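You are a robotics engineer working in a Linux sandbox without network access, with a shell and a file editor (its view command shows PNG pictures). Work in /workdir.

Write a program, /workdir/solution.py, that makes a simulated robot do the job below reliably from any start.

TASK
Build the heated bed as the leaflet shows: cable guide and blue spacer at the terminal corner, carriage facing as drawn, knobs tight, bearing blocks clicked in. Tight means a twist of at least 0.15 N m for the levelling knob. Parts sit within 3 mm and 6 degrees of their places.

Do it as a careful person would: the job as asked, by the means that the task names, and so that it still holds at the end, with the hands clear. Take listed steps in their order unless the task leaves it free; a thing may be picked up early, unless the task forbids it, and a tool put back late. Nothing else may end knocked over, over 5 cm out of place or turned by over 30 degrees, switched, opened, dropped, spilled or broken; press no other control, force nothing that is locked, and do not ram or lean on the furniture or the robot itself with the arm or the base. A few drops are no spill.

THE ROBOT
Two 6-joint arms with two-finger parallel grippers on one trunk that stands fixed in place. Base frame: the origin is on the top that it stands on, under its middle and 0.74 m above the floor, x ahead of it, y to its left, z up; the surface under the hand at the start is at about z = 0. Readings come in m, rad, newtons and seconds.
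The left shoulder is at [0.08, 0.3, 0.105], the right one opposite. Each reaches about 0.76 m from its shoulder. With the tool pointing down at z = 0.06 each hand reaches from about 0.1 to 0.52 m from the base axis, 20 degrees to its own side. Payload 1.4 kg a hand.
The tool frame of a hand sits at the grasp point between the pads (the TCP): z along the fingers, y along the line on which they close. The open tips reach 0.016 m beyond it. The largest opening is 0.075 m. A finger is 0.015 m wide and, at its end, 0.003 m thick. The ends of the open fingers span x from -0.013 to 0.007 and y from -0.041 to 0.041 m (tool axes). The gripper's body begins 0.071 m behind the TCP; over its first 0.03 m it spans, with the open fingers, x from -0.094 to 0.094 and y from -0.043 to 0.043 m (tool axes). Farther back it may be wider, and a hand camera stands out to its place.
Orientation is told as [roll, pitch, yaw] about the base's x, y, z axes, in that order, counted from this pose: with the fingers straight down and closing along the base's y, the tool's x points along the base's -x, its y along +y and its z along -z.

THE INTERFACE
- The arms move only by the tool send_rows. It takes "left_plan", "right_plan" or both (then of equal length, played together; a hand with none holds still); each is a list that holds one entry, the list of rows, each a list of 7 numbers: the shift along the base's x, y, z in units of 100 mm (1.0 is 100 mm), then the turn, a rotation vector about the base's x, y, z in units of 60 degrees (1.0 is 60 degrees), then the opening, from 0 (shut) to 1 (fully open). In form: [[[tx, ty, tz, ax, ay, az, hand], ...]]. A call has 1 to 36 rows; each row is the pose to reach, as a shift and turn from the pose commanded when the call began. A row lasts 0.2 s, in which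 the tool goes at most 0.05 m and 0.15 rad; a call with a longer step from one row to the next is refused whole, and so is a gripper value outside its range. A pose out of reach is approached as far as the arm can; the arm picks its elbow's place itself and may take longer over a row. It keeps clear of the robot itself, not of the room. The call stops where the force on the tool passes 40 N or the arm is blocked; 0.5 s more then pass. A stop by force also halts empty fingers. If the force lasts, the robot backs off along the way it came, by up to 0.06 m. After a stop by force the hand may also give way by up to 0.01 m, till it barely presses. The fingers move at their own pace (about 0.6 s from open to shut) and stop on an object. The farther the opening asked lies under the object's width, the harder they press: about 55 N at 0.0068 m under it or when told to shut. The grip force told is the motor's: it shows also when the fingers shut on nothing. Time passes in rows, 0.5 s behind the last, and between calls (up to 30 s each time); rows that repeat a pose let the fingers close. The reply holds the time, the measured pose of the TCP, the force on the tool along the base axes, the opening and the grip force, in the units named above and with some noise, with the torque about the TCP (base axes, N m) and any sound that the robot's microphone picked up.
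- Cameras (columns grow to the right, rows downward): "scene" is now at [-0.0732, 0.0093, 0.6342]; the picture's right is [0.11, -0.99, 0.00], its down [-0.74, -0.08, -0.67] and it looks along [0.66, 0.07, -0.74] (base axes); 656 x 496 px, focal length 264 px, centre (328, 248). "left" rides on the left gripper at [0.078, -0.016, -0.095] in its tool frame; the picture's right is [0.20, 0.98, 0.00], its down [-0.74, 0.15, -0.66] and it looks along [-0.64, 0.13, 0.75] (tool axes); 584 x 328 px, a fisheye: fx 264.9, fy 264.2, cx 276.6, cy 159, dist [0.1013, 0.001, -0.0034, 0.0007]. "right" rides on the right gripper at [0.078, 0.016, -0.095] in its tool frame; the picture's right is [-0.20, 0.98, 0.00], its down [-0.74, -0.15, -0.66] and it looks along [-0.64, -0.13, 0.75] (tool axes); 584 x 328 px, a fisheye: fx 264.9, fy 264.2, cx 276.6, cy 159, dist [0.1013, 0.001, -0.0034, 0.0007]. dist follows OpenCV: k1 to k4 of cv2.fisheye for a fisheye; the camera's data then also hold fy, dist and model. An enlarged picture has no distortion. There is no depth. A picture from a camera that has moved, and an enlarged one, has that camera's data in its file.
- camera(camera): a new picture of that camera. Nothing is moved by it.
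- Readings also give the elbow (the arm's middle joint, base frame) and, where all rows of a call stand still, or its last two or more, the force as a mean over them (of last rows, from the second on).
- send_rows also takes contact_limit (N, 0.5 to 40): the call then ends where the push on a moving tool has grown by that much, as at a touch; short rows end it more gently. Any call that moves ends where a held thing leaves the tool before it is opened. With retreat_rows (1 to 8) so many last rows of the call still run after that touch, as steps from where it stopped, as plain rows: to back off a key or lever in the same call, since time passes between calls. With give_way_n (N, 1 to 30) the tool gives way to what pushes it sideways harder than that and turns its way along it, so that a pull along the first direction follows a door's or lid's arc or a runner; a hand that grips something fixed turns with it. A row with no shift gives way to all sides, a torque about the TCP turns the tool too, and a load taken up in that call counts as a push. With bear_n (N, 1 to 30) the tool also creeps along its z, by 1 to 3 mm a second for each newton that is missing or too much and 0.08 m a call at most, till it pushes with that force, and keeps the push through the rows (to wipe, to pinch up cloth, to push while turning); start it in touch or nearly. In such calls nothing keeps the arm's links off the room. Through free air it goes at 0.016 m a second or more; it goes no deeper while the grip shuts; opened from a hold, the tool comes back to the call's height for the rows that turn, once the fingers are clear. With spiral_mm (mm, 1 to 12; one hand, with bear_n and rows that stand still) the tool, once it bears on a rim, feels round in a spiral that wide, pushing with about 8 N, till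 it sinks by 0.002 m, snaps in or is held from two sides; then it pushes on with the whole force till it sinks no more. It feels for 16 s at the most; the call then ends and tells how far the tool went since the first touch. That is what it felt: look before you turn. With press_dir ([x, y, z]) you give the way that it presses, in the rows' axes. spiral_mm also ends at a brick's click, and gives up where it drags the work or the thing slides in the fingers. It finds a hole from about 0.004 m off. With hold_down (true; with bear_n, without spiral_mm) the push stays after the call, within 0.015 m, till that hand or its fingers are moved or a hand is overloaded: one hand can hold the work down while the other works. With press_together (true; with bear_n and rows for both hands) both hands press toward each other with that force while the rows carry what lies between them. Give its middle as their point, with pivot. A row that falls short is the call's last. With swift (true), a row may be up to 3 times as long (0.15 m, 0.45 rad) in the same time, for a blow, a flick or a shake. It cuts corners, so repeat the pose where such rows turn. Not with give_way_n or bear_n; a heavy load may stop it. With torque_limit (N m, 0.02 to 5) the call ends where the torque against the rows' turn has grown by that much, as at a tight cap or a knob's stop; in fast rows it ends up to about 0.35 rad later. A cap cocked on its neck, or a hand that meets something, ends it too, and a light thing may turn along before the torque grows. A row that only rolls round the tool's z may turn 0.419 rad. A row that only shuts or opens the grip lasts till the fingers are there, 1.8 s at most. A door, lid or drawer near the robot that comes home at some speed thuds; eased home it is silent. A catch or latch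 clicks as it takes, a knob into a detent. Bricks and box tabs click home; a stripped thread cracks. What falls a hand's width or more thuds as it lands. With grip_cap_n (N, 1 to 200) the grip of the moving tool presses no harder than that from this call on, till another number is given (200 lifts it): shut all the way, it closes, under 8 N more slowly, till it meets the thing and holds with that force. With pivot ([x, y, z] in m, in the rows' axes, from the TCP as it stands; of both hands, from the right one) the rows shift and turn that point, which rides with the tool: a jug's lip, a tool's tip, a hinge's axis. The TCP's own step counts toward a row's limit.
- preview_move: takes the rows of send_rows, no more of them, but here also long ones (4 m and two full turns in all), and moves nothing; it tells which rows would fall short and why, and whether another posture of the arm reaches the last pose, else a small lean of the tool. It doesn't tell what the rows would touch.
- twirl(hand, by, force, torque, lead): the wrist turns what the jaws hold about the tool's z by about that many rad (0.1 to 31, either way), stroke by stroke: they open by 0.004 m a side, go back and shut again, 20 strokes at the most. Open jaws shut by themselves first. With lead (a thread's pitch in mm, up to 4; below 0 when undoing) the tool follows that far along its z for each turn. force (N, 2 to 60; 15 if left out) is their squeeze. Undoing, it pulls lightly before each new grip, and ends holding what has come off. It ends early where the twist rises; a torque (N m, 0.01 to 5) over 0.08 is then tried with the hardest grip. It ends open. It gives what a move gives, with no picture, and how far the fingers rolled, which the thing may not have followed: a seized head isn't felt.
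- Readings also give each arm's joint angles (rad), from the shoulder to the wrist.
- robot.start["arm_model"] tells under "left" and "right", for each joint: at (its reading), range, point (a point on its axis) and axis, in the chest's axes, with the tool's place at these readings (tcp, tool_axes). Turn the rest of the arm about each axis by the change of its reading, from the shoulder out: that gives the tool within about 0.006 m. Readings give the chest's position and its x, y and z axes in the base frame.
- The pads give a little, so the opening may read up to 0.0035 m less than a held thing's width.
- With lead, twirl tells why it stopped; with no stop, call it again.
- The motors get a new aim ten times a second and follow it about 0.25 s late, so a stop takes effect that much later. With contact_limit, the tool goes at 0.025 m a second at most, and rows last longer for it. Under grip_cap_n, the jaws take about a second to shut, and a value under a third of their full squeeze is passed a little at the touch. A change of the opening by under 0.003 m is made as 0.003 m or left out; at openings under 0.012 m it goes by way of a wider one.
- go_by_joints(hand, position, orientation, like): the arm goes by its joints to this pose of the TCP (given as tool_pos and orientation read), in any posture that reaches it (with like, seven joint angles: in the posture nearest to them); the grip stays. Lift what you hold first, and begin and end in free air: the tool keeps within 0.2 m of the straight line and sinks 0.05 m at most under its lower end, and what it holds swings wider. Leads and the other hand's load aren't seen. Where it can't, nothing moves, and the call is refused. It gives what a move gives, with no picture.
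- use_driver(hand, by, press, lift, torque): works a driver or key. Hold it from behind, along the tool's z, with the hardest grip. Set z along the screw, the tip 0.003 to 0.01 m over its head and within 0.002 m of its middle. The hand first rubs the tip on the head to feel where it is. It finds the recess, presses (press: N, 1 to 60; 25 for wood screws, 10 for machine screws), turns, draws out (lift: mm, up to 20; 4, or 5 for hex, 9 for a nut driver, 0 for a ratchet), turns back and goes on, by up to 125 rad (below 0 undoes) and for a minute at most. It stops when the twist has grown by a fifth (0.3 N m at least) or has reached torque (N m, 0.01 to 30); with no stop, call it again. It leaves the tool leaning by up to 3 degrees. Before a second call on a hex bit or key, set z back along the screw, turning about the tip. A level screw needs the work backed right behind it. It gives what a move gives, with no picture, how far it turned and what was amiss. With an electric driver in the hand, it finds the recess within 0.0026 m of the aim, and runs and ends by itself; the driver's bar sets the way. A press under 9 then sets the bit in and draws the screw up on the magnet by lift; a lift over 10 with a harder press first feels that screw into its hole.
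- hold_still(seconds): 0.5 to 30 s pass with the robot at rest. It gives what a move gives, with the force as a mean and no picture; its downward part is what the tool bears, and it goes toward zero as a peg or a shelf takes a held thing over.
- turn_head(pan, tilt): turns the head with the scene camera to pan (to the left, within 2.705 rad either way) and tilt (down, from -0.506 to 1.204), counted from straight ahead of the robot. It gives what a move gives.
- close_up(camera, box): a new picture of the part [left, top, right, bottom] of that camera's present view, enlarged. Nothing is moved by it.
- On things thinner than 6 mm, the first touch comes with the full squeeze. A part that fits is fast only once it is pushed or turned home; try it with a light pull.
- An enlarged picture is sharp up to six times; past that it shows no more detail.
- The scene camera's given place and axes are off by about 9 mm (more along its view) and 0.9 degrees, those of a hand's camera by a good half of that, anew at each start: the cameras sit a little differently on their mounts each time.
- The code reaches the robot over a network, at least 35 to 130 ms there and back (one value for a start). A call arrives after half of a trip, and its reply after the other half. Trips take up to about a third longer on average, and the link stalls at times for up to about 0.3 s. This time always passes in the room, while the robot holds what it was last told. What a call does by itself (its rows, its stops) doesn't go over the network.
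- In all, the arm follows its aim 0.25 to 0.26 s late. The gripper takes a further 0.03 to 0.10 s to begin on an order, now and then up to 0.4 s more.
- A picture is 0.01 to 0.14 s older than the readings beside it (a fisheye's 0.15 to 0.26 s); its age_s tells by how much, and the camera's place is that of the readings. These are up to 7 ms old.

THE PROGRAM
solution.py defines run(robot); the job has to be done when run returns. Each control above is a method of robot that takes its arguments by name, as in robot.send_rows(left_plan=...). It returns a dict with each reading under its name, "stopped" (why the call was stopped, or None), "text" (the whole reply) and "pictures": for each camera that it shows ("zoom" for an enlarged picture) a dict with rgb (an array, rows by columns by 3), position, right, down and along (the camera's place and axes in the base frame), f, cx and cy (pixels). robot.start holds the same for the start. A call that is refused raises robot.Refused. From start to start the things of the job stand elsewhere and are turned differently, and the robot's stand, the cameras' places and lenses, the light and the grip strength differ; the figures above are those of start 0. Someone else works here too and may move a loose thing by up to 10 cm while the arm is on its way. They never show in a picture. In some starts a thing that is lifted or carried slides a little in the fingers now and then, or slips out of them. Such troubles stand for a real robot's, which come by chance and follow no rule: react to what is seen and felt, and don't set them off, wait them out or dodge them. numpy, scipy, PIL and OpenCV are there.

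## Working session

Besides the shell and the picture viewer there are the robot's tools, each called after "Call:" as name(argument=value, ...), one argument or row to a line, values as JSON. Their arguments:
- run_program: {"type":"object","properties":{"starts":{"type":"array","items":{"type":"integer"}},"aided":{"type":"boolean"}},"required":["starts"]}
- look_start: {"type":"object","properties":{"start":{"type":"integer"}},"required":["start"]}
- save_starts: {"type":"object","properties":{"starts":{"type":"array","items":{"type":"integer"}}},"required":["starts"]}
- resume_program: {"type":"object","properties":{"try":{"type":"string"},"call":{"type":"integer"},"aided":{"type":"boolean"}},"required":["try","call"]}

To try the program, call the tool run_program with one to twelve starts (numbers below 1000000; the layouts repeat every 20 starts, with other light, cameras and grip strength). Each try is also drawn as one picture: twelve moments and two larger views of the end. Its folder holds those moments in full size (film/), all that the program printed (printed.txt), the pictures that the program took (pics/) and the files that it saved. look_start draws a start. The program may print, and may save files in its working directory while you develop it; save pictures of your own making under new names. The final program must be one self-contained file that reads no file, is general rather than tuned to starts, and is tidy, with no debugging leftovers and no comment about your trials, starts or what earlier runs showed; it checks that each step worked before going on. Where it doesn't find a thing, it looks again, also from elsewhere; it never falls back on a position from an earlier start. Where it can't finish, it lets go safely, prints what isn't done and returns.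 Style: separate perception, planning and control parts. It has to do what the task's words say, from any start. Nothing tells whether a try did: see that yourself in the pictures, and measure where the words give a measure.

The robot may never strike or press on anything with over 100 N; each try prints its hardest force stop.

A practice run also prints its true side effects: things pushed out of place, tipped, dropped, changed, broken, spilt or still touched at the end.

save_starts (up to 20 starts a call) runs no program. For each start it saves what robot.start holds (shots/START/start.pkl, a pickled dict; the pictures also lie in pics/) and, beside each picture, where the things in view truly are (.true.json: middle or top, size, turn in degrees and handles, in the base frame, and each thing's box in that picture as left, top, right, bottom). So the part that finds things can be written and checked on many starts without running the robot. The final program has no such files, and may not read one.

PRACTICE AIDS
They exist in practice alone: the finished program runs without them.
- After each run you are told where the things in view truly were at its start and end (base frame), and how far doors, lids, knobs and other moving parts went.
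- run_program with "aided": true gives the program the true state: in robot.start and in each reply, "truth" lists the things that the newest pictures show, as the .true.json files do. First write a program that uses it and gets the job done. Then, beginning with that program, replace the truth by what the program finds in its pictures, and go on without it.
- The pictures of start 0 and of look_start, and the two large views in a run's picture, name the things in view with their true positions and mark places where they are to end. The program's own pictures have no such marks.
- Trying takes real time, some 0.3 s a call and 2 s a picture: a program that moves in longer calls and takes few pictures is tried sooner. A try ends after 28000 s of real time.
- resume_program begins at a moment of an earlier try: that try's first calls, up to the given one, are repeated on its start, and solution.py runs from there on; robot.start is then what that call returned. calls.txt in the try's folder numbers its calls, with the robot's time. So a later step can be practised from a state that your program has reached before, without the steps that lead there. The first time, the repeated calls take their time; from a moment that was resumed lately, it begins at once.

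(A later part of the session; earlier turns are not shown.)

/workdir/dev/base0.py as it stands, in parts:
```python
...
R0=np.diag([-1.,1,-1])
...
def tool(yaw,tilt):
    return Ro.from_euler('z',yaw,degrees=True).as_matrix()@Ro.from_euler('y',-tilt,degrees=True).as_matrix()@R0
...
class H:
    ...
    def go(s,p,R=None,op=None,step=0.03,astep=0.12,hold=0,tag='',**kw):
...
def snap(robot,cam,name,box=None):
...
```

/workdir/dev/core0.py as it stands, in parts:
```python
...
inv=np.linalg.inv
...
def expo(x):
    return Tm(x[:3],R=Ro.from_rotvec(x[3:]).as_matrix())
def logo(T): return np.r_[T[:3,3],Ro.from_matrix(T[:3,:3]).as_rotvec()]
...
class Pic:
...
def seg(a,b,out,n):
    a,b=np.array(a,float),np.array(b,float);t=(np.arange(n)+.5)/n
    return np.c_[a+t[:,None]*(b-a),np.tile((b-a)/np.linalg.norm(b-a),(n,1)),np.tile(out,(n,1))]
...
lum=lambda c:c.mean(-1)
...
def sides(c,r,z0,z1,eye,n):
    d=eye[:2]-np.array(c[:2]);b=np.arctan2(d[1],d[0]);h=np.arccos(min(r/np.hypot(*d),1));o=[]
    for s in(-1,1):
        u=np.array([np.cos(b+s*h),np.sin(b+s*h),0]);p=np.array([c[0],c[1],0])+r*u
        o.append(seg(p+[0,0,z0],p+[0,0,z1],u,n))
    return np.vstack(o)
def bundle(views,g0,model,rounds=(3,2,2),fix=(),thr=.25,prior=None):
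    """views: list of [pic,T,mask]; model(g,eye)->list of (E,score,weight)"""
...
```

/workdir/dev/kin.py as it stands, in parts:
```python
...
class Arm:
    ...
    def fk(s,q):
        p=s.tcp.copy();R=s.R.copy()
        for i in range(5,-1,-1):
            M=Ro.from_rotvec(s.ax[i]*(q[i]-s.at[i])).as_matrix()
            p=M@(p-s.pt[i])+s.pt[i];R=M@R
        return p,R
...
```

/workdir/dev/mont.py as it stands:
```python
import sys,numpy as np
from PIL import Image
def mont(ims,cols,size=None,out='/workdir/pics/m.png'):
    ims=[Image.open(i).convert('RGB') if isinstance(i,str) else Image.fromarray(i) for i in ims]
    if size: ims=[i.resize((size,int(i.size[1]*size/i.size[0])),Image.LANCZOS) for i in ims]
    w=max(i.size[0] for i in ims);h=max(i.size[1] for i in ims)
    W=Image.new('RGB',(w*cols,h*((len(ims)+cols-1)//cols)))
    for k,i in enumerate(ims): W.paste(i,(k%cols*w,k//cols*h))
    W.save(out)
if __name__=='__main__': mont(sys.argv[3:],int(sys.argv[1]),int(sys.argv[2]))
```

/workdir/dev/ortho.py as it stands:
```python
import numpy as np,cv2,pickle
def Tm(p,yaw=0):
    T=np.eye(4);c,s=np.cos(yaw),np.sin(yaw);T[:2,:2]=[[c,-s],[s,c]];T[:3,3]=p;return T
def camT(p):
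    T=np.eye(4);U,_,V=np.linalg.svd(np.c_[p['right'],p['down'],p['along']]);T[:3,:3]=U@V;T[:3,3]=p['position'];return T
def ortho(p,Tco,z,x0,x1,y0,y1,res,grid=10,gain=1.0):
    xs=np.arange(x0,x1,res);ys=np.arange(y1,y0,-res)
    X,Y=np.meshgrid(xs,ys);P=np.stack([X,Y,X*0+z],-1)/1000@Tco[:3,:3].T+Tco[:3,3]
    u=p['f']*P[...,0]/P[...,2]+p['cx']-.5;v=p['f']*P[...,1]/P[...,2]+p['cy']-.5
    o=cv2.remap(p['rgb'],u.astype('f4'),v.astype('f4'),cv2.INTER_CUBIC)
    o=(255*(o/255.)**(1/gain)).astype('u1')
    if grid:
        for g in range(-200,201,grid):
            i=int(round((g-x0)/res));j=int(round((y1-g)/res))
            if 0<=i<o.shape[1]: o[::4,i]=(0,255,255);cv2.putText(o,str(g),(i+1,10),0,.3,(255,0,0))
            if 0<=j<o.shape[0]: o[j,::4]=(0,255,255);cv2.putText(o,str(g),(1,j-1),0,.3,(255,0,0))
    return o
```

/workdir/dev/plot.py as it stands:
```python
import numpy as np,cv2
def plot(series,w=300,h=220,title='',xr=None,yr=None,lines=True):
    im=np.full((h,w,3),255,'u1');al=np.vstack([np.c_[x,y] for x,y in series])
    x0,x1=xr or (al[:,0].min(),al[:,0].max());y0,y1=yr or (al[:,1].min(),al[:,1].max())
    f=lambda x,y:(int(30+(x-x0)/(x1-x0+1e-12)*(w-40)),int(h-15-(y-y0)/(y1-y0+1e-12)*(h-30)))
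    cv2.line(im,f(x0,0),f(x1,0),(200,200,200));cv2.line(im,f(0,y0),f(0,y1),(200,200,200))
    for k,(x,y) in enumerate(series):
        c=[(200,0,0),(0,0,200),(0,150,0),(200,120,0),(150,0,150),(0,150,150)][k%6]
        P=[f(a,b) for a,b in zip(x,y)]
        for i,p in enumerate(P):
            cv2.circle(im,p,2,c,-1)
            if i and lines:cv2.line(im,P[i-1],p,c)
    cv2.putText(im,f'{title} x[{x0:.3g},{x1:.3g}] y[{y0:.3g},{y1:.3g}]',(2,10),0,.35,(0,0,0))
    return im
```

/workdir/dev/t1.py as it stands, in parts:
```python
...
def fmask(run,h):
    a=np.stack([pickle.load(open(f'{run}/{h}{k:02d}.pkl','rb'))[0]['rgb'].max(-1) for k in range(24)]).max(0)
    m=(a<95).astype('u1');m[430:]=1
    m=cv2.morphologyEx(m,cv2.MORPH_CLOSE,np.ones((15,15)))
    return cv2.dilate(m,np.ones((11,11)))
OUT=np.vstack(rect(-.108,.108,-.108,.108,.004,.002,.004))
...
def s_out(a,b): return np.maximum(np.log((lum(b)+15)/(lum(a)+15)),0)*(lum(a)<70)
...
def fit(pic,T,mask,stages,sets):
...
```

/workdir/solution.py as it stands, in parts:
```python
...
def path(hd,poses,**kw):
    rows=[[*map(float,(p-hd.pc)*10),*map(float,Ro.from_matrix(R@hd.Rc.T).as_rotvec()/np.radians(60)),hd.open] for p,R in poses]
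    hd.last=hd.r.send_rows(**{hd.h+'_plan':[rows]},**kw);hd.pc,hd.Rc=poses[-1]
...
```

```bash
cd /workdir; cat > dev/t5.py <<'EOF'
import sys;sys.path.insert(0,'dev')
from t1 import *
from ortho import ortho
from plot import plot
Ts=pickle.load(open('dev/fit1.pkl','rb'));acc=[];i=0
for run in('runs/004_start0','runs/004_start1'):
    for h in('right','left'):
        for k in range(24):
            p=pickle.load(open(f'{run}/{h}{k:02d}.pkl','rb'))[0];T=Ts[i];i+=1
            o=ortho(p,T,4,-112,112,-112,112,.25,0).mean(-1)
            xs=np.arange(-112,112,.25);X,Y=np.meshgrid(xs,-xs);eye=inv(T)[:3,3]*1e3
            d=np.sqrt((X-eye[0])**2+(Y-eye[1])**2+eye[2]**2)
            acc.append(np.where((o>0)&(d<215),o,np.nan).astype('f2'))
import warnings;warnings.simplefilter('ignore')
M=np.vstack([np.nanmedian(np.stack([a[r:r+112] for a in acc]).astype('f4'),0) for r in range(0,896,112)]);np.save('dev/bedtex.npy',M)
im=(255*(np.nan_to_num(M)/255)**.5).astype('u1');
col=np.nanmedian(np.c_[M[:,50:80],M[:,-80:-50]],1);y=-xs;ok=(abs(y)<100)&np.isfinite(col)&(y<65)
c=col-cv2.GaussianBlur(np.nan_to_num(col)[:,None],(1,81),12)[:,0]
per=np.arange(4,8,.001);F=[(c[ok]*np.exp(2j*np.pi*y[ok]/q)).sum() for q in per];b=np.argmax(np.abs(F));print('period',per[b],'bright centre',np.angle(F[b])/2/np.pi*per[b])
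ph=(y[ok]-np.angle(F[b])/2/np.pi*per[b]+per[b]/2)%per[b]-per[b]/2
mont([np.dstack([im]*3),np.vstack([plot([(ph,c[ok])],450,440,'stripe',lines=False),plot([(y[-130:],np.nan_to_num(col[-130:]).clip(0,60))],450,440,'end')])],2)
EOF
python3 dev/t5.py
```

```text
period 5.210000000000404 bright centre 2.5372434037934326
```

View /workdir/pics/m.png

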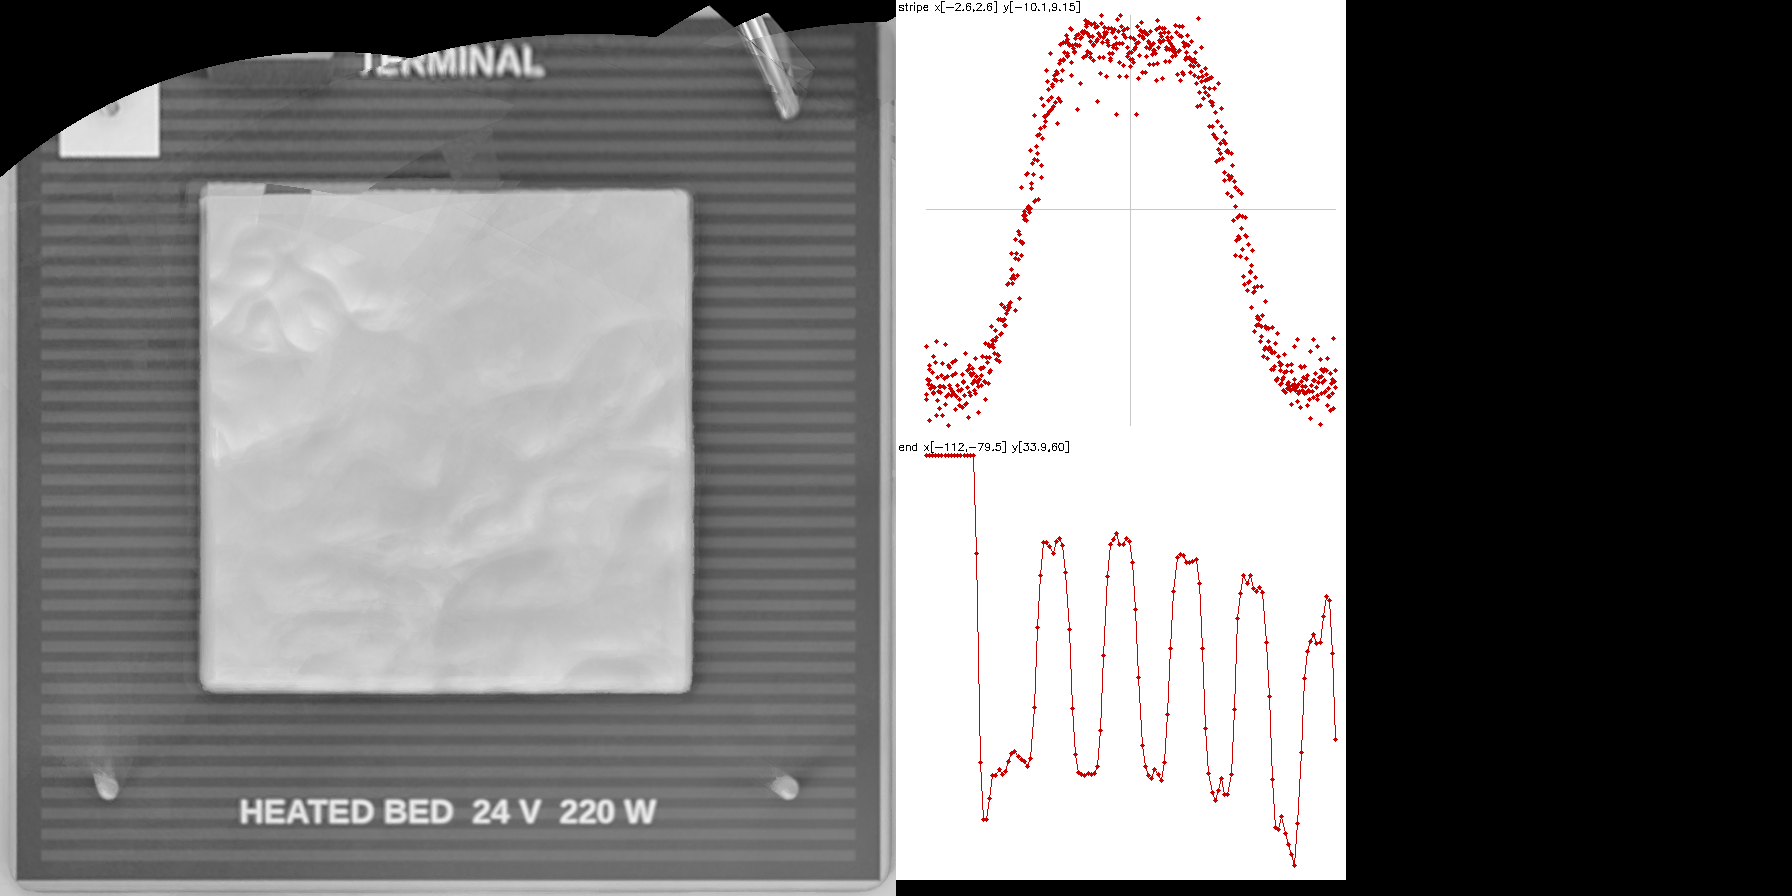

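```bash
cd /workdir; cat > dev/t6.py <<'EOF'
import sys;sys.path.insert(0,'dev')
from t1 import *
from ortho import ortho
B=Tm([.337,.079,0],np.radians(-98));run='runs/005_start0'
M={h:fmask('runs/004_start0',h) for h in('left','right')}
def bedmodel(g,eye):
    S=[(OUT,s_out,1)]
    for x in(-1,1):
        for y in(-1,1): S.append((sides((x*.085,y*.085),.0025,.008,.030,eye,14),lambda a,b:s_out(b,a),1))
    st=[seg((x0,(2.537+k*5.21+sg*1.32)/1e3,.004),(x1,(2.537+k*5.21+sg*1.32)/1e3,.004),(0,sg,0),6) for k in range(-20,14) for sg in(-1,1) for x0,x1 in((-.1,-.066),(.066,.1))]
    S.append((np.vstack(st),lambda a,b:(lum(a)-lum(b))/20,.3))
    return S
C={}
for n,h in(('stud','right'),('guide','right'),('guide2','right'),('knob','right'),('spacer','right'),('term','left'),('block','right')):
    pic=Pic(pickle.load(open(f'{run}/{n}_w.pkl','rb'))[0])
    m=np.zeros_like(M[h]);m[400:]=1
    T0=inv(pic.T)@B
    if h=='right':
        C0=pic.T.copy();C0[:3,3]+=[-.02,.008,-.003];C0[:3,:3]=Ro.from_rotvec(np.radians([2.8,-3.8,-2.5])).as_matrix()@C0[:3,:3];T0=inv(C0)@B
    T,r=fit(pic,T0,m,[(35,6),(20,5),(10,4),(6,2),(4,2),(3,2)],sets)
    v=[[pic,T,m]];bundle(v,dict(a=0.),bedmodel);C[n]=B@inv(v[0][1]);print(n,len(r),np.round((C[n][:3,3]-pic.T[:3,3])*1e3,1),np.round(np.degrees(Ro.from_matrix(C[n][:3,:3]@pic.T[:3,:3].T).as_rotvec()),1))
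pickle.dump(C,open('dev/cams5.pkl','wb'))
L=lambda n:pickle.load(open(f'{run}/{n}_z.pkl','rb'))[0]
G=Tm([.261,-.076,0],np.radians(-102))
ims=[ortho(L(n),inv(C[n])@G,z,-25,25,-25,25,.11,5,1.5) for n,z in(('guide',4),('guide2',4),('guide',17),('guide2',17))]
ims+=[ortho(L('knob'),inv(C['knob'])@Tm([.389,-.098,0],np.radians(-151)),13,-25,25,-25,25,.11,5,1.3),ortho(L('spacer'),inv(C['spacer'])@Tm([.212,-.121,0]),18,-25,25,-25,25,.11,5,1.3)]
mont(ims,3)
EOF
python3 dev/t6.py
```

```text
median 0.1 a=0.00±4.00
stud 525 [-21.9   7.4  -4.6] [ 3.  -3.  -2.6]
median 0.086 a=0.00±4.00
guide 168 [-20.3   5.2  -3.9] [ 2.4 -3.8 -2.5]
median 0.146 a=0.00±4.00
guide2 392 [-19.2  12.6   0.1] [ 3.5 -3.9 -2.5]
median 0.232 a=0.00±4.00
knob 239 [-23.3   6.4  -0.7] [ 1.1 -5.2 -2.9]
median 0.029 a=0.00±4.00
spacer 117 [-13.9 -10.4 -41.5] [14.5 -5.9 -3.8]
median 0.073 a=0.00±4.00
term 220 [ 7.4  3.1 -0.5] [-0.5  0.8 -0.7]Traceback (most recent call last):
  File "/workdir/dev/t6.py", line 20, in <module>
    T,r=fit(pic,T0,m,[(35,6),(20,5),(10,4),(6,2),(4,2),(3,2)],sets)
        ~~~^^^^^^^^^^^^^^^^^^^^^^^^^^^^^^^^^^^^^^^^^^^^^^^^^^^^^^^^
  File "/workdir/dev/t1.py", line 26, in fit
    X,G,N,W=map(np.concatenate,(X,G,N,W))
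    ^^^^^^^
ValueError: need at least one array to concatenate
```

View /workdir/pics/m.png

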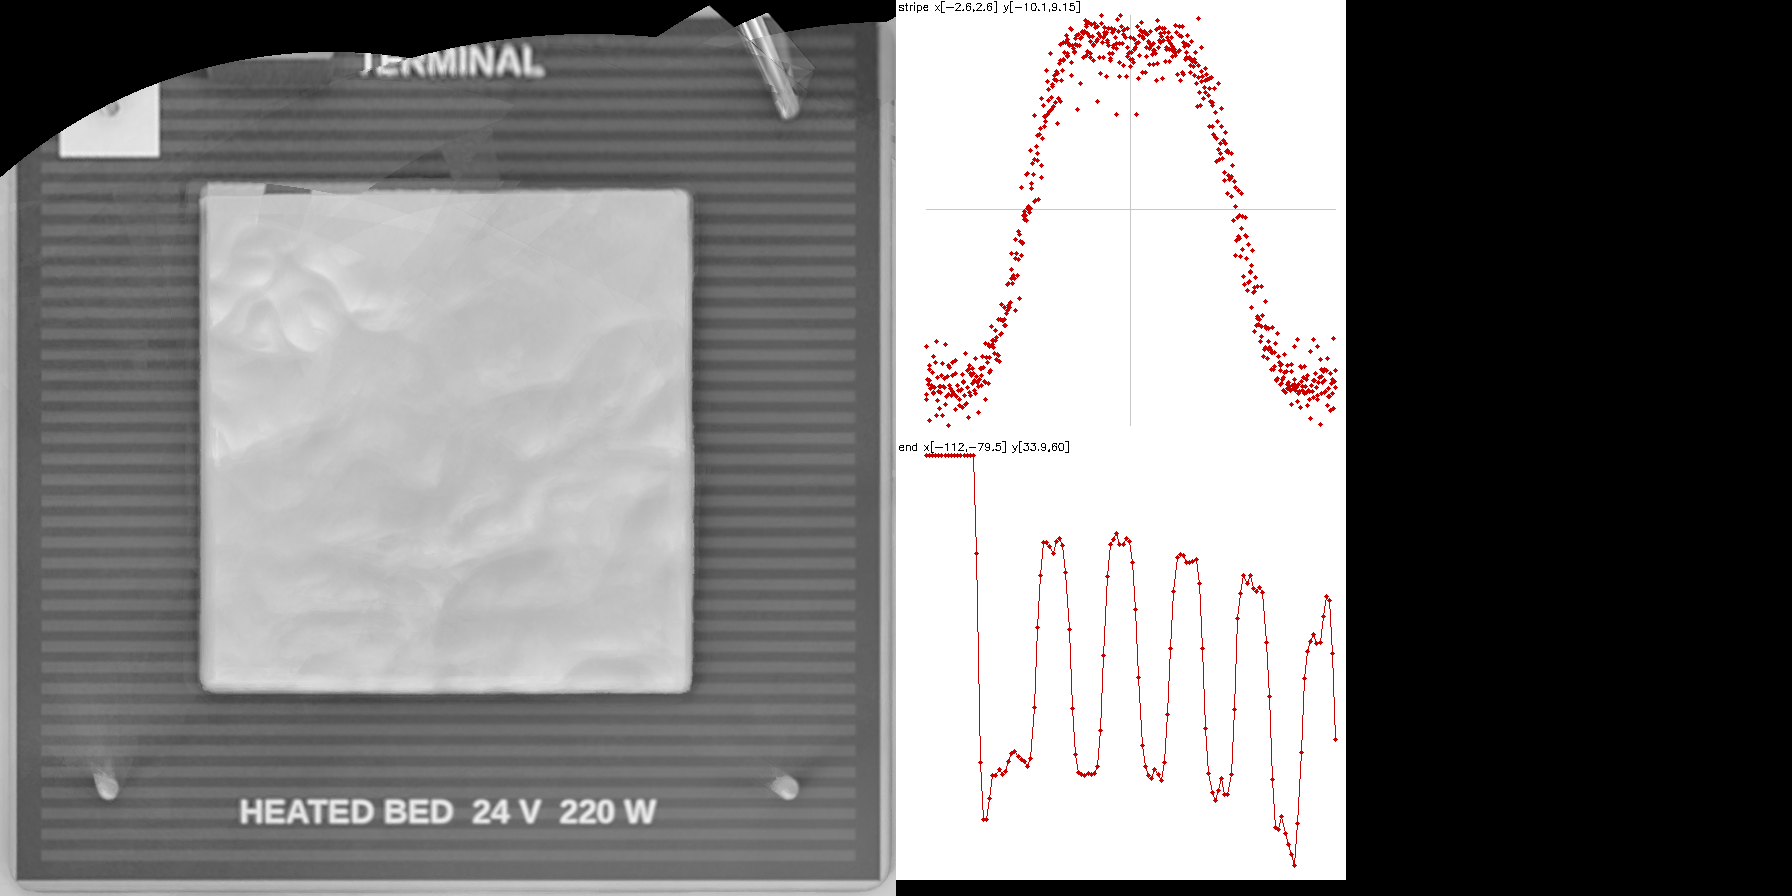

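```bash
cd /workdir; cat > dev/cal0.py <<'EOF'
import sys;sys.path.insert(0,'dev')
from core0 import *;from kin import Arm,R0
from scipy.optimize import least_squares
import os
def getcal():
    if os.path.exists('dev/cal0.pkl'): return pickle.load(open('dev/cal0.pkl','rb'))
    Ts=pickle.load(open('dev/fit1.pkl','rb'));i=0;out={}
    for s,(run,c,yaw) in enumerate((('runs/004_start0',[.337,.079,0],-98),('runs/004_start1',[.351,.042,0],-91))):
        st=pickle.load(open(f'shots/{s}/start.pkl','rb'));B=Tm(c,np.radians(yaw))
        for h in('right','left'):
            A=Arm(st['arm_model'][h],np.array(st['chest position']));D=[]
            for k in range(24):
                p,rd=pickle.load(open(f'{run}/{h}{k:02d}.pkl','rb'))
                D.append((np.array(rd[h+'_joint angles'])[[0,1,3,4,5,6]],Pic(p).T,B@inv(Ts[i])));i+=1
            FK=lambda q:(lambda a:Tm(a[0],R=a[1]))(A.fk(q))
            def f(x):
                r=[logo(inv(FK(q+x[:6])@inv(FK(q))@Tc@expo(x[6:12]))@expo([*x[12:14],0,0,0,x[14]])@C)*[1e3,1e3,1e3,200,200,200] for q,Tc,C in D]
                return np.r_[np.ravel(r),x[:6]/.05,x[6:9]/.004,x[9:12]/.007,x[12:14]/.0005,x[14]/.005]
            x=least_squares(f,np.zeros(15),loss='soft_l1').x;out[s,h]=(A,x)
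            r=f(x)[:144].reshape(-1,6);print(s,h,np.degrees(x[:6]).round(2),(x[6:9]*1e3).round(1),'mad',(np.median(abs(r[:,:3]),0)*1.5).round(2),np.degrees(np.median(abs(r[:,3:]),0)*1.5/200).round(2))
    pickle.dump(out,open('dev/cal0.pkl','wb'));return out
def truecam(s,h,p,rd):
    A,x=getcal()[s,h];FK=lambda q:(lambda a:Tm(a[0],R=a[1]))(A.fk(q));q=np.array(rd[h+'_joint angles'])[[0,1,3,4,5,6]]
    return FK(q+x[:6])@inv(FK(q))@Pic(p).T@expo(x[6:12])
EOF
cat > dev/t6.py <<'EOF'
import sys;sys.path.insert(0,'dev')
from cal0 import *
from ortho import ortho
from mont import mont
run='runs/005_start0'
def O(n,h,T,z,e=25,res=.125,g=5):
    p,rd=pickle.load(open(f'{run}/{n}_z.pkl','rb'));return ortho(p,inv(truecam(0,h,p,rd))@T,z,-e,e,-e,e,res,g,1.5)
G=Tm([.261,-.076,0],np.radians(-102));K=Tm([.301,.373,0],np.radians(91))
ims=[O('guide','right',G,4),O('guide2','right',G,4),O('guide2','right',G,17),O('knob','right',Tm([.389,-.098,0],np.radians(-151)),13),O('car','left',K,3,60,.3,10),O('car2','left',K,3,60,.3,10)]
mont(ims,3)
EOF
python3 dev/t6.py
```

```text
0 right [ 4.75  0.86 -0.27 -4.5   1.96  2.74] [-2.2  1.4 -9.1] mad [0.79 1.15 0.86] [0.22 0.32 0.26]
0 left [-0.36 -0.03  0.84 -0.2  -0.18 -0.58] [1.7 4.7 3.4] mad [0.43 0.75 0.74] [0.13 0.25 0.1 ]
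1 right [-0.75  0.07  0.65  0.2  -0.85  0.25] [ 1.6  2.6 -0.4] mad [0.64 0.61 0.63] [0.13 0.24 0.16]
1 left [-1.4  -0.47  1.11  0.65 -0.97  0.95] [ 1.5 -1.4  3.1] mad [0.78 0.78 0.6 ] [0.19 0.26 0.14]
```

View /workdir/pics/m.png

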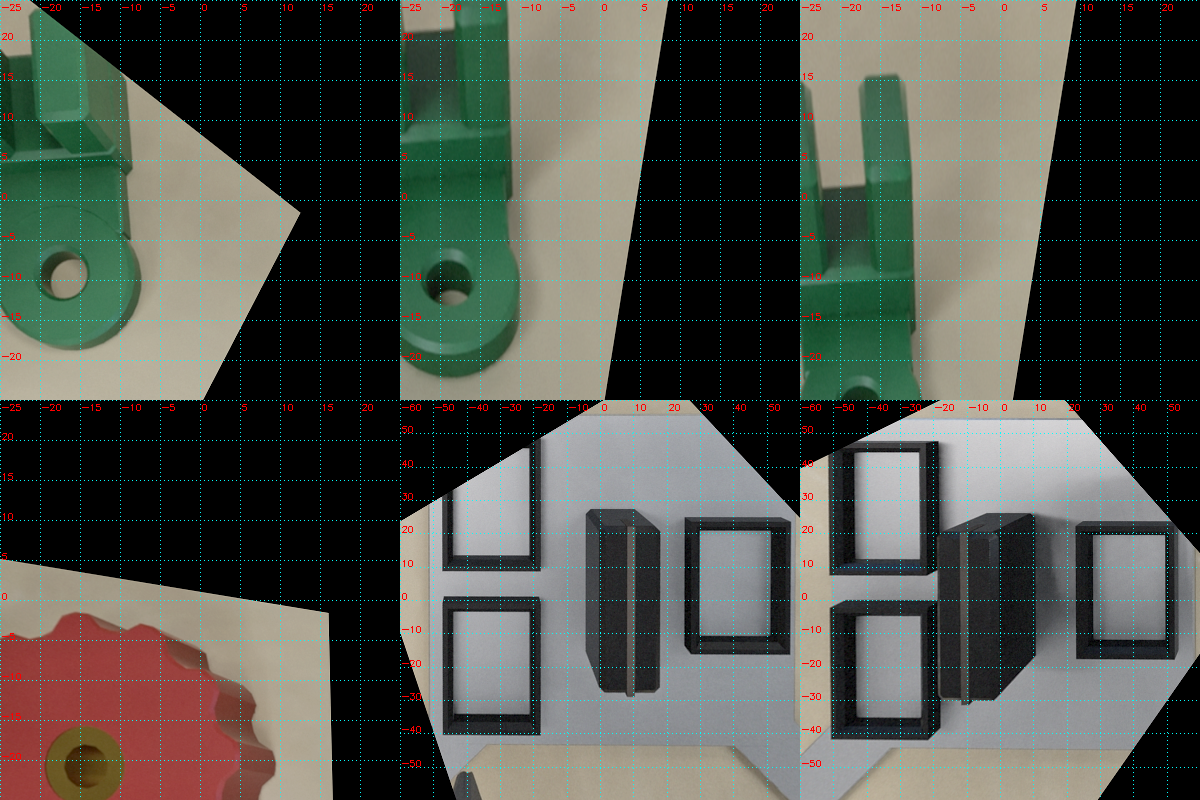

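```bash
cd /workdir; cat > dev/t7.py <<'EOF'
import sys;sys.path.insert(0,'dev')
from cal0 import *
np.set_printoptions(precision=2,suppress=True,linewidth=170)
print([(k,v[1][12:]*1e3) for k,v in getcal().items()])
Ts=pickle.load(open('dev/fit1.pkl','rb'));i=0
for s,(run,c,yaw) in enumerate((('runs/004_start0',[.337,.079,0],-98),('runs/004_start1',[.351,.042,0],-91))):
    st=pickle.load(open(f'shots/{s}/start.pkl','rb'));B=Tm(c,np.radians(yaw))
    for h in('right','left'):
        A=Arm(st['arm_model'][h],np.array(st['chest position']));D=[]
        for k in range(24):
            p,rd=pickle.load(open(f'{run}/{h}{k:02d}.pkl','rb'))
            D.append((np.array(rd[h+'_joint angles'])[[0,1,3,4,5,6]],Pic(p).T,B@inv(Ts[i])));i+=1
        FK=lambda q:(lambda a:Tm(a[0],R=a[1]))(A.fk(q))
        qm=np.mean([d[0] for d in D],0)
        for name,sd in(('joints',[.05]*6+[.005]*3+[.007]*3+[.0004]*3+[1e-4,1e-4,.004]+[1e-5]*6),('+base xyz',[.05]*6+[.005]*3+[.007]*3+[.02]*3+[1e-4,1e-4,.004]+[1e-5]*6),('+base6',[.05]*6+[.005]*3+[.007]*3+[.02]*3+[.03]*3+[1e-5]*6),('+gain',[.05]*6+[.005]*3+[.007]*3+[.0004]*3+[1e-4,1e-4,.004]+[.03]*6),('toolrot',[.05]*6+[.01]*3+[.07]*3+[.0004]*3+[1e-4,1e-4,.004]+[1e-5]*6)):
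            sd=np.array(sd)
            def f(y):
                x=y*sd
                r=np.ravel([logo(inv(Tm(c)@expo(x[12:18])@inv(Tm(c))@FK(q+x[:6]+x[18:]*(q-qm))@inv(FK(q))@Tc@expo(x[6:12]))@C)*[1.5e3,1.5e3,1.5e3,300,300,300] for q,Tc,C in D])
                return np.r_[r/(1+(r/2)**2)**.25,y]
            o=least_squares(f,np.zeros(24));x=o.x*sd
            print(s,h,name,'cost %.0f'%o.cost,'dq',np.degrees(x[:6]),'mount',x[6:9]*1e3,np.degrees(x[9:12]),*((x[12:15]*1e3,np.degrees(x[15:18])) if 'base' in name else ()),x[18:] if 'gain' in name else '')
EOF
python3 dev/t7.py
```

```text
[((0, 'right'), array([ 0.27, -0.34, 71.61])), ((0, 'left'), array([-0.16, -0.03,  8.88])), ((1, 'right'), array([ 0.  , -0.08, -0.3 ])), ((1, 'left'), array([-0.27, -0.47, 16.56]))]
0 right joints cost 216 dq [ 2.73 -2.15  3.73 -5.27  2.02  3.49] mount [-2.26  0.42 -8.69] [-0.26  0.05  0.17] 
0 right +base xyz cost 100 dq [ 0.13  0.63  0.08 -4.62  1.92  2.29] mount [-2.03  0.49 -8.44] [-0.02  0.31  0.36] [-24.24  -0.34   1.17] [-0.   -0.   -0.02] 
0 right +base6 cost 77 dq [ 0.49  0.7   0.03 -4.49  0.53  2.6 ] mount [-2.37  0.8  -8.76] [-0.09  0.21  0.28] [-16.54  -5.08   1.29] [-0.71 -1.17 -0.44] 
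0 right +gain cost 171 dq [ 2.61 -2.34  3.49 -4.69  1.95  3.15] mount [-2.54 -1.57 -7.13] [-0.38  0.08  0.18] [ 0.03  0.   -0.03 -0.03 -0.02 -0.01]
0 right toolrot cost 214 dq [ 2.74 -2.11  3.79 -5.35  2.03  1.39] mount [ 2.52  0.55 -9.22] [-0.28 -1.36  1.78] 
0 left joints cost 82 dq [-0.07  0.29  0.41 -0.11 -0.18 -0.52] mount [1.68 4.65 3.72] [ 0.2  -0.16 -0.17] 
0 left +base xyz cost 74 dq [ 0.24 -0.1   0.73 -0.01 -0.16 -0.47] mount [1.72 5.37 2.94] [ 0.17 -0.17 -0.18] [ 3.31 -0.32 -1.66] [ 0. -0. -0.] 
0 left +base6 cost 58 dq [-0.04  0.48  0.84 -0.11 -0.93 -0.5 ] mount [1.8  5.31 2.9 ] [ 0.16 -0.18 -0.19] [5.52 0.24 2.58] [ 0.19 -0.96 -0.15] 
0 left +gain cost 73 dq [-0.05  0.45  0.1   0.12 -0.22 -0.58] mount [1.85 4.13 4.15] [ 0.07 -0.16 -0.17] [-0.01  0.    0.01  0.01 -0.02 -0.  ]
0 left toolrot cost 81 dq [-0.07  0.29  0.42 -0.13 -0.17 -0.49] mount [1.75 4.71 3.7 ] [ 0.2  -0.19 -0.15] 
1 right joints cost 51 dq [-0.75  0.09  0.67  0.17 -0.84  0.16] mount [ 1.75  2.73 -0.45] [-0.32  0.31  0.24] 
1 right +base xyz cost 51 dq [-0.8   0.06  0.9  -0.02 -0.84  0.14] mount [1.78 1.96 0.05] [-0.33  0.31  0.24] [-0.06  0.47  1.78] [-0.   -0.   -0.01] 
1 right +base6 cost 41 dq [-0.81  0.37  0.96  0.05 -1.67  0.22] mount [1.7  1.7  0.17] [-0.38  0.28  0.22] [ 3.69 -1.03  4.81] [-0.22 -0.89 -0.09] 
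1 right +gain cost 46 dq [-0.78 -0.03  0.58  0.32 -0.85  0.11] mount [1.91 2.18 0.25] [-0.26  0.31  0.24] [-0.01  0.01  0.    0.    0.   -0.  ]
1 right toolrot cost 50 dq [-0.75  0.09  0.68  0.16 -0.83  0.24] mount [ 1.57  2.82 -0.48] [-0.33  0.38  0.18] 
1 left joints cost 89 dq [-0.89  0.14  0.55  0.5  -0.96  1.21] mount [ 1.75 -0.33  2.5 ] [0.48 0.54 0.4 ] 
1 left +base xyz cost 71 dq [-0.01 -0.4   0.61  1.07 -1.    1.51] mount [ 1.9  -0.63  2.38] [0.37 0.58 0.44] [ 7.    1.66 -2.81] [ 0.   -0.   -0.01] 
1 left +base6 cost 68 dq [-0.27  0.03  0.55  1.06 -1.37  1.51] mount [ 1.95 -0.59  2.16] [0.37 0.57 0.43] [ 7.42  1.35 -0.48] [ 0.03 -0.51 -0.2 ] 
1 left +gain cost 72 dq [-0.88  0.32  0.15  0.91 -1.01  1.2 ] mount [ 1.65 -0.93  3.58] [0.24 0.5  0.38] [-0.02  0.    0.01  0.   -0.03 -0.  ]
1 left toolrot cost 87 dq [-0.89  0.12  0.55  0.48 -0.98  0.3 ] mount [-0.17 -0.51  2.44] [ 0.51  1.17 -0.28] 
```

```bash
cd /workdir; rm dev/cal0.pkl; python3 - <<'EOF'
s=open('dev/cal0.py').read()
a=s.index("            def f(x):");b=s.index("    pickle.dump(out")
s=s[:a]+'''            sd=np.array([.05]*6+[.005]*3+[.007]*3+[.02]*3+[.01]*3)
            def f(y):
                x=y*sd
                r=np.ravel([logo(inv(expo(x[12:18])@FK(q+x[:6])@inv(FK(q))@Tc@expo(x[6:12]))@C)*[1.5e3,1.5e3,1.5e3,300,300,300] for q,Tc,C in D])
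                return np.r_[r/(1+(r/2)**2)**.25,y]
            out[s,h]=(A,least_squares(f,np.zeros(18)).x*sd)
'''+s[b:]
s=s.replace("return FK(q+x[:6])@inv(FK(q))@Pic","return expo(x[12:18])@FK(q+x[:6])@inv(FK(q))@Pic")
open('dev/cal0.py','w').write(s)
EOF
python3 dev/t6.py
```

```text
(no output)
```

View /workdir/pics/m.png

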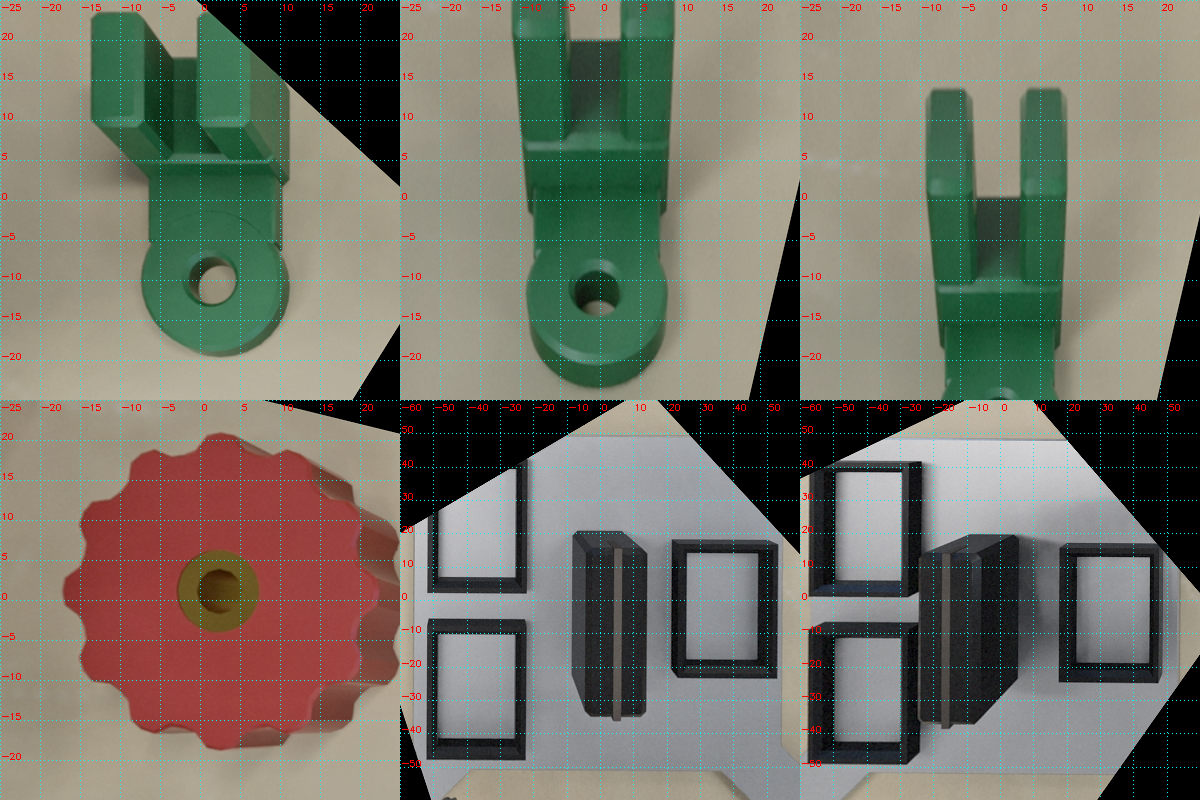

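```bash
cd /workdir; cat dev/base0.py > solution.py; cat >> solution.py <<'EOF'
def snap2(robot,hd,name,box):
    p=robot.close_up(camera=hd.h,box=[int(b) for b in box])
    pickle.dump((dict(p['pictures']['zoom']),{k:v for k,v in robot.hold_still(seconds=.5).items() if k!='pictures'}),open(name+'.pkl','wb'))
    Image.fromarray(p['pictures']['zoom']['rgb']).save(name+'.png')
def run(robot):
    r=H(robot,'right'); l=H(robot,'left')
    r.go([0.42,-0.25,0.07],tool(0,0),hold=2)
    snap2(robot,r,'own_open',[170,30,390,230])
    snap2(robot,l,'own_open_l',[170,30,390,230])
    r.go([0.42,-0.25,0.07],tool(0,0),op=.2,hold=4)
    snap2(robot,r,'own_shut',[200,60,360,220])
    l.go([0.35,0.14,0.10],tool(-90,25),op=1)
    r.go([0.35,-0.06,0.08],tool(0,0),op=.2,hold=2)
    snap2(robot,l,'side',[160,30,400,270])
    r.go([0.35,-0.06,0.08],tool(90,0),op=.2,hold=2)
    snap2(robot,l,'front',[160,30,400,270])
    r.go([0.35,-0.06,0.08],tool(90,0),op=.6,hold=3)
    snap2(robot,l,'front2',[100,0,460,327])
    r.go([0.35,-0.06,0.08],tool(0,0),op=.2,hold=2)
    snap2(robot,l,'side2',[100,0,460,327])
EOF
```

```text
(no output)
```

Call:
run_program(
  starts=[0],
  aided=true,
)

```text
start 0: the program ran to its end; ended at 28 s after 21 calls; force stops 0; side effects: none; picture: runs/009_start0/film.png
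truly, at the start (base frame, m): heated bed middle [0.337, 0.079, 0.017], turned -98.0 degrees; cable guide middle [0.261, -0.076, 0.009], turned -102.0 degrees; short spacer middle [0.184, -0.162, 0.007], turned -26.0 degrees; tall spacer middle [0.236, -0.205, 0.009], turned 34.0 degrees; tall spacer middle [0.212, -0.121, 0.009], turned -67.0 degrees; tall spacer middle [0.301, -0.198, 0.009], turned 10.0 degrees; bed carriage middle [0.301, 0.373, 0.014], turned 91.0 degrees; levelling knob middle [0.306, -0.289, 0.007], turned -72.0 degrees; levelling knob middle [0.456, -0.113, 0.007], turned -100.0 degrees; levelling knob middle [0.389, -0.098, 0.007], turned -151.0 degrees; levelling knob middle [0.384, -0.204, 0.007], turned 29.0 degrees; bearing block middle [0.496, -0.182, 0.013], turned 165.0 degrees; bearing block middle [0.563, -0.173, 0.013], turned 79.0 degrees; bearing block middle [0.61, -0.293, 0.013], turned 43.0 degrees; leaflet middle [0.619, 0.09, 0.133], turned -90.0 degrees
truly, at the end (base frame, m): heated bed middle [0.337, 0.079, 0.017], turned -98.0 degrees; cable guide middle [0.261, -0.076, 0.009], turned -102.0 degrees; short spacer middle [0.184, -0.162, 0.007], turned -26.0 degrees; tall spacer middle [0.236, -0.205, 0.009], turned 34.0 degrees; tall spacer middle [0.212, -0.121, 0.009], turned -67.0 degrees; tall spacer middle [0.301, -0.198, 0.009], turned 10.0 degrees; bed carriage middle [0.301, 0.373, 0.014], turned 91.0 degrees; levelling knob middle [0.306, -0.289, 0.007], turned -72.0 degrees; levelling knob middle [0.456, -0.113, 0.007], turned -100.0 degrees; levelling knob middle [0.389, -0.098, 0.007], turned -151.0 degrees; levelling knob middle [0.384, -0.204, 0.007], turned 29.0 degrees; bearing block middle [0.496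, -0.182, 0.013], turned 165.0 degrees; bearing block middle [0.563, -0.173, 0.013], turned 79.0 degrees; bearing block middle [0.61, -0.293, 0.013], turned 43.0 degrees; leaflet middle [0.619, 0.09, 0.133], turned -90.0 degrees
```

```bash
cd /workdir; cat > dev/t8.py <<'EOF'
import sys;sys.path.insert(0,'dev')
from cal0 import *
from ortho import ortho
from mont import mont
run='runs/009_start0'
def truetool(s,h,rd):
    A,x=getcal()[s,h];FK=lambda q:(lambda a:Tm(a[0],R=a[1]))(A.fk(q));q=np.array(rd[h+'_joint angles'])[[0,1,3,4,5,6]]
    return expo(x[12:18])@FK(q+x[:6])@inv(FK(q))@Tm(rd[h+'_tool_pos'],R=Ro.from_euler('xyz',rd[h+'_orientation']).as_matrix()@R0)
XZ=Tm(R=np.array([[1,0,0],[0,0,-1],[0,1,0.]]).T@np.eye(3));XZ[:3,:3]=np.array([[1,0,0],[0,0,-1],[0,1,0.]]).T
YZ=np.eye(4);YZ[:3,:3]=np.array([[0,1,0],[0,0,-1],[-1,0,0.]]).T
def O(n,h,P,z,e=(-50,50,-25,75),res=.25,g=10):
    p,rd=pickle.load(open(f'{run}/{n}.pkl','rb'));print(n,rd['right_gripper_width']);return ortho(p,inv(truecam(0,h,p,rd))@truetool(0,'right',rd)@P,z,*e,res,g,1.8)
mont([O('side','left',XZ,7.5),O('front','left',YZ,3),O('side2','left',XZ,7.5,(-130,130,-40,220),.65,20),O('front2','left',YZ,0,(-130,130,-40,220),.65,20),np.array(__import__('PIL.Image').Image.open(run+'/own_open.png').resize((400,400))),O('own_shut','right',XZ,-7.5)],3)
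EOF
python3 dev/t8.py
```

```text
side 0.0153
front 0.0153
side2 0.0153
front2 0.0452
own_shut 0.0153
```

View /workdir/pics/m.png

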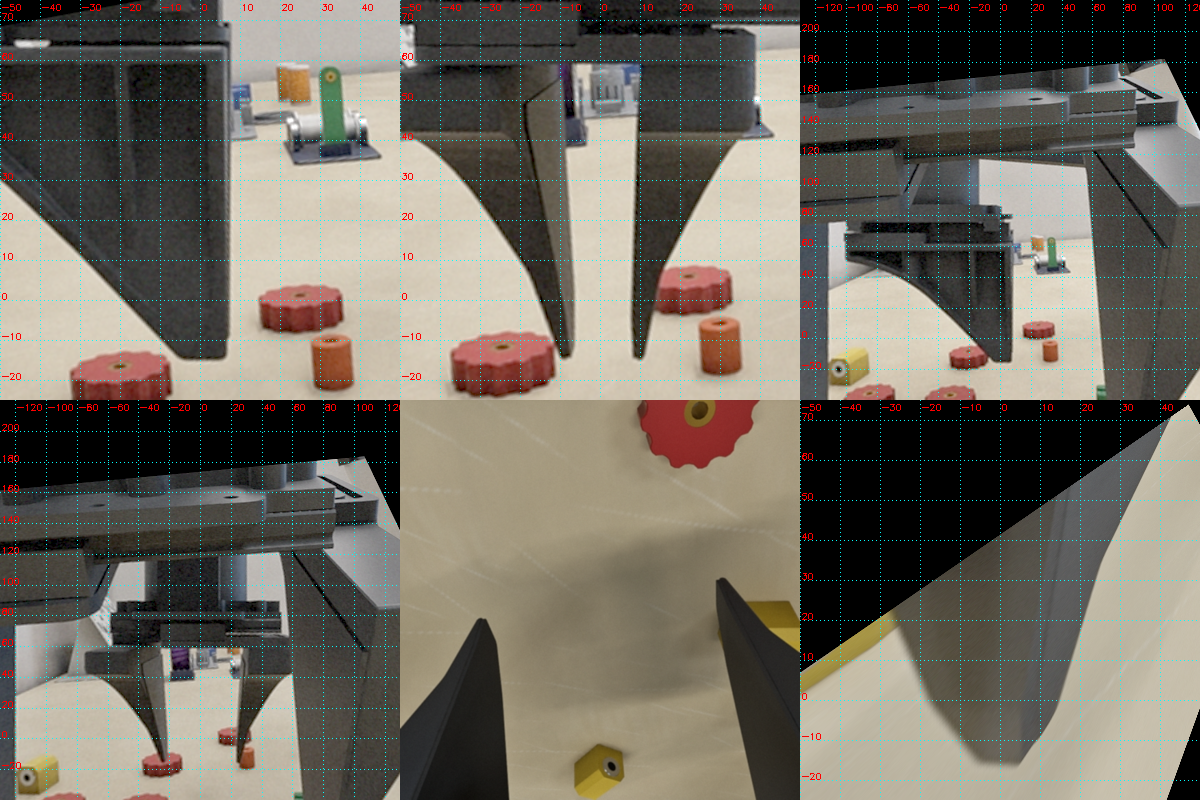

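```bash
cd /workdir
python3 - <<'EOF'
import json,pickle,numpy as np,cv2,collections
S=collections.defaultdict(list)
for s in range(20):
    st=pickle.load(open(f'shots/{s}/start.pkl','rb'))
    for cam in('scene','right','left'):
        rgb=st['pictures'][cam]['rgb'];hsv=cv2.cvtColor(rgb.astype('f4')/255,cv2.COLOR_RGB2HSV)
        m=(hsv[...,0]>20)&(hsv[...,0]<70)&(hsv[...,1]>.08)&(hsv[...,1]<.5)&(hsv[...,2]>.3)
        if cam=='scene': m[:200]=0;m[360:]=0;m[:,:200]=0;m[:,480:]=0
        S[cam,'table'].append(np.median(hsv[m],0))
        for t in json.load(open(f'shots/{s}/pics/000_{cam}.true.json'))['things']:
            if t['name'] in('leaflet','heated bed','bed carriage'):continue
            l,u,r,d=t['box']
            if r-l>90 or d-u>90 or l<0 or u<0: continue
            a=hsv[u:d,l:r].reshape(-1,3);a=a[(a[:,1]>.55)&(a[:,2]>.12)]
            if len(a)<.3*(r-l)*(d-u) or len(a)<5:continue
            a[:,0]=(a[:,0]+60)%360-60;S[cam,t['name']].append(np.median(a,0))
np.set_printoptions(precision=2,suppress=True)
for k in sorted(S,key=lambda k:k[::-1]): a=np.array(S[k]);print(k,len(a),a.min(0),np.median(a,0),a.max(0))
names=collections.Counter(t['name'] for s in range(20) for cam in('scene','right','left') for t in json.load(open(f'shots/{s}/pics/000_{cam}.true.json'))['things']);print(names)
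EOF
cat dev/base0.py > solution.py; cat >> solution.py <<'EOF'
def run(robot):
    r=H(robot,'right'); l=H(robot,'left')
    for hd,sg in((r,-1),(l,1)):
        for a in(25,50,70):
            hd.go([.06+.22*np.cos(np.radians(a)),sg*(.3+.22*np.sin(np.radians(a))),.16],tool(sg*a,10))
    robot.turn_head(pan=0.0,tilt=1.0);snap(robot,'scene','mid')
    snap(robot,'scene','z',[200,40,460,236])
    robot.turn_head(pan=-1.0,tilt=.75);snap(robot,'scene','r')
    robot.turn_head(pan=1.0,tilt=.75);snap(robot,'scene','l')
EOF
```

```text
Traceback (most recent call last):
  File "<stdin>", line 12, in <module>
KeyError: 'box'
```

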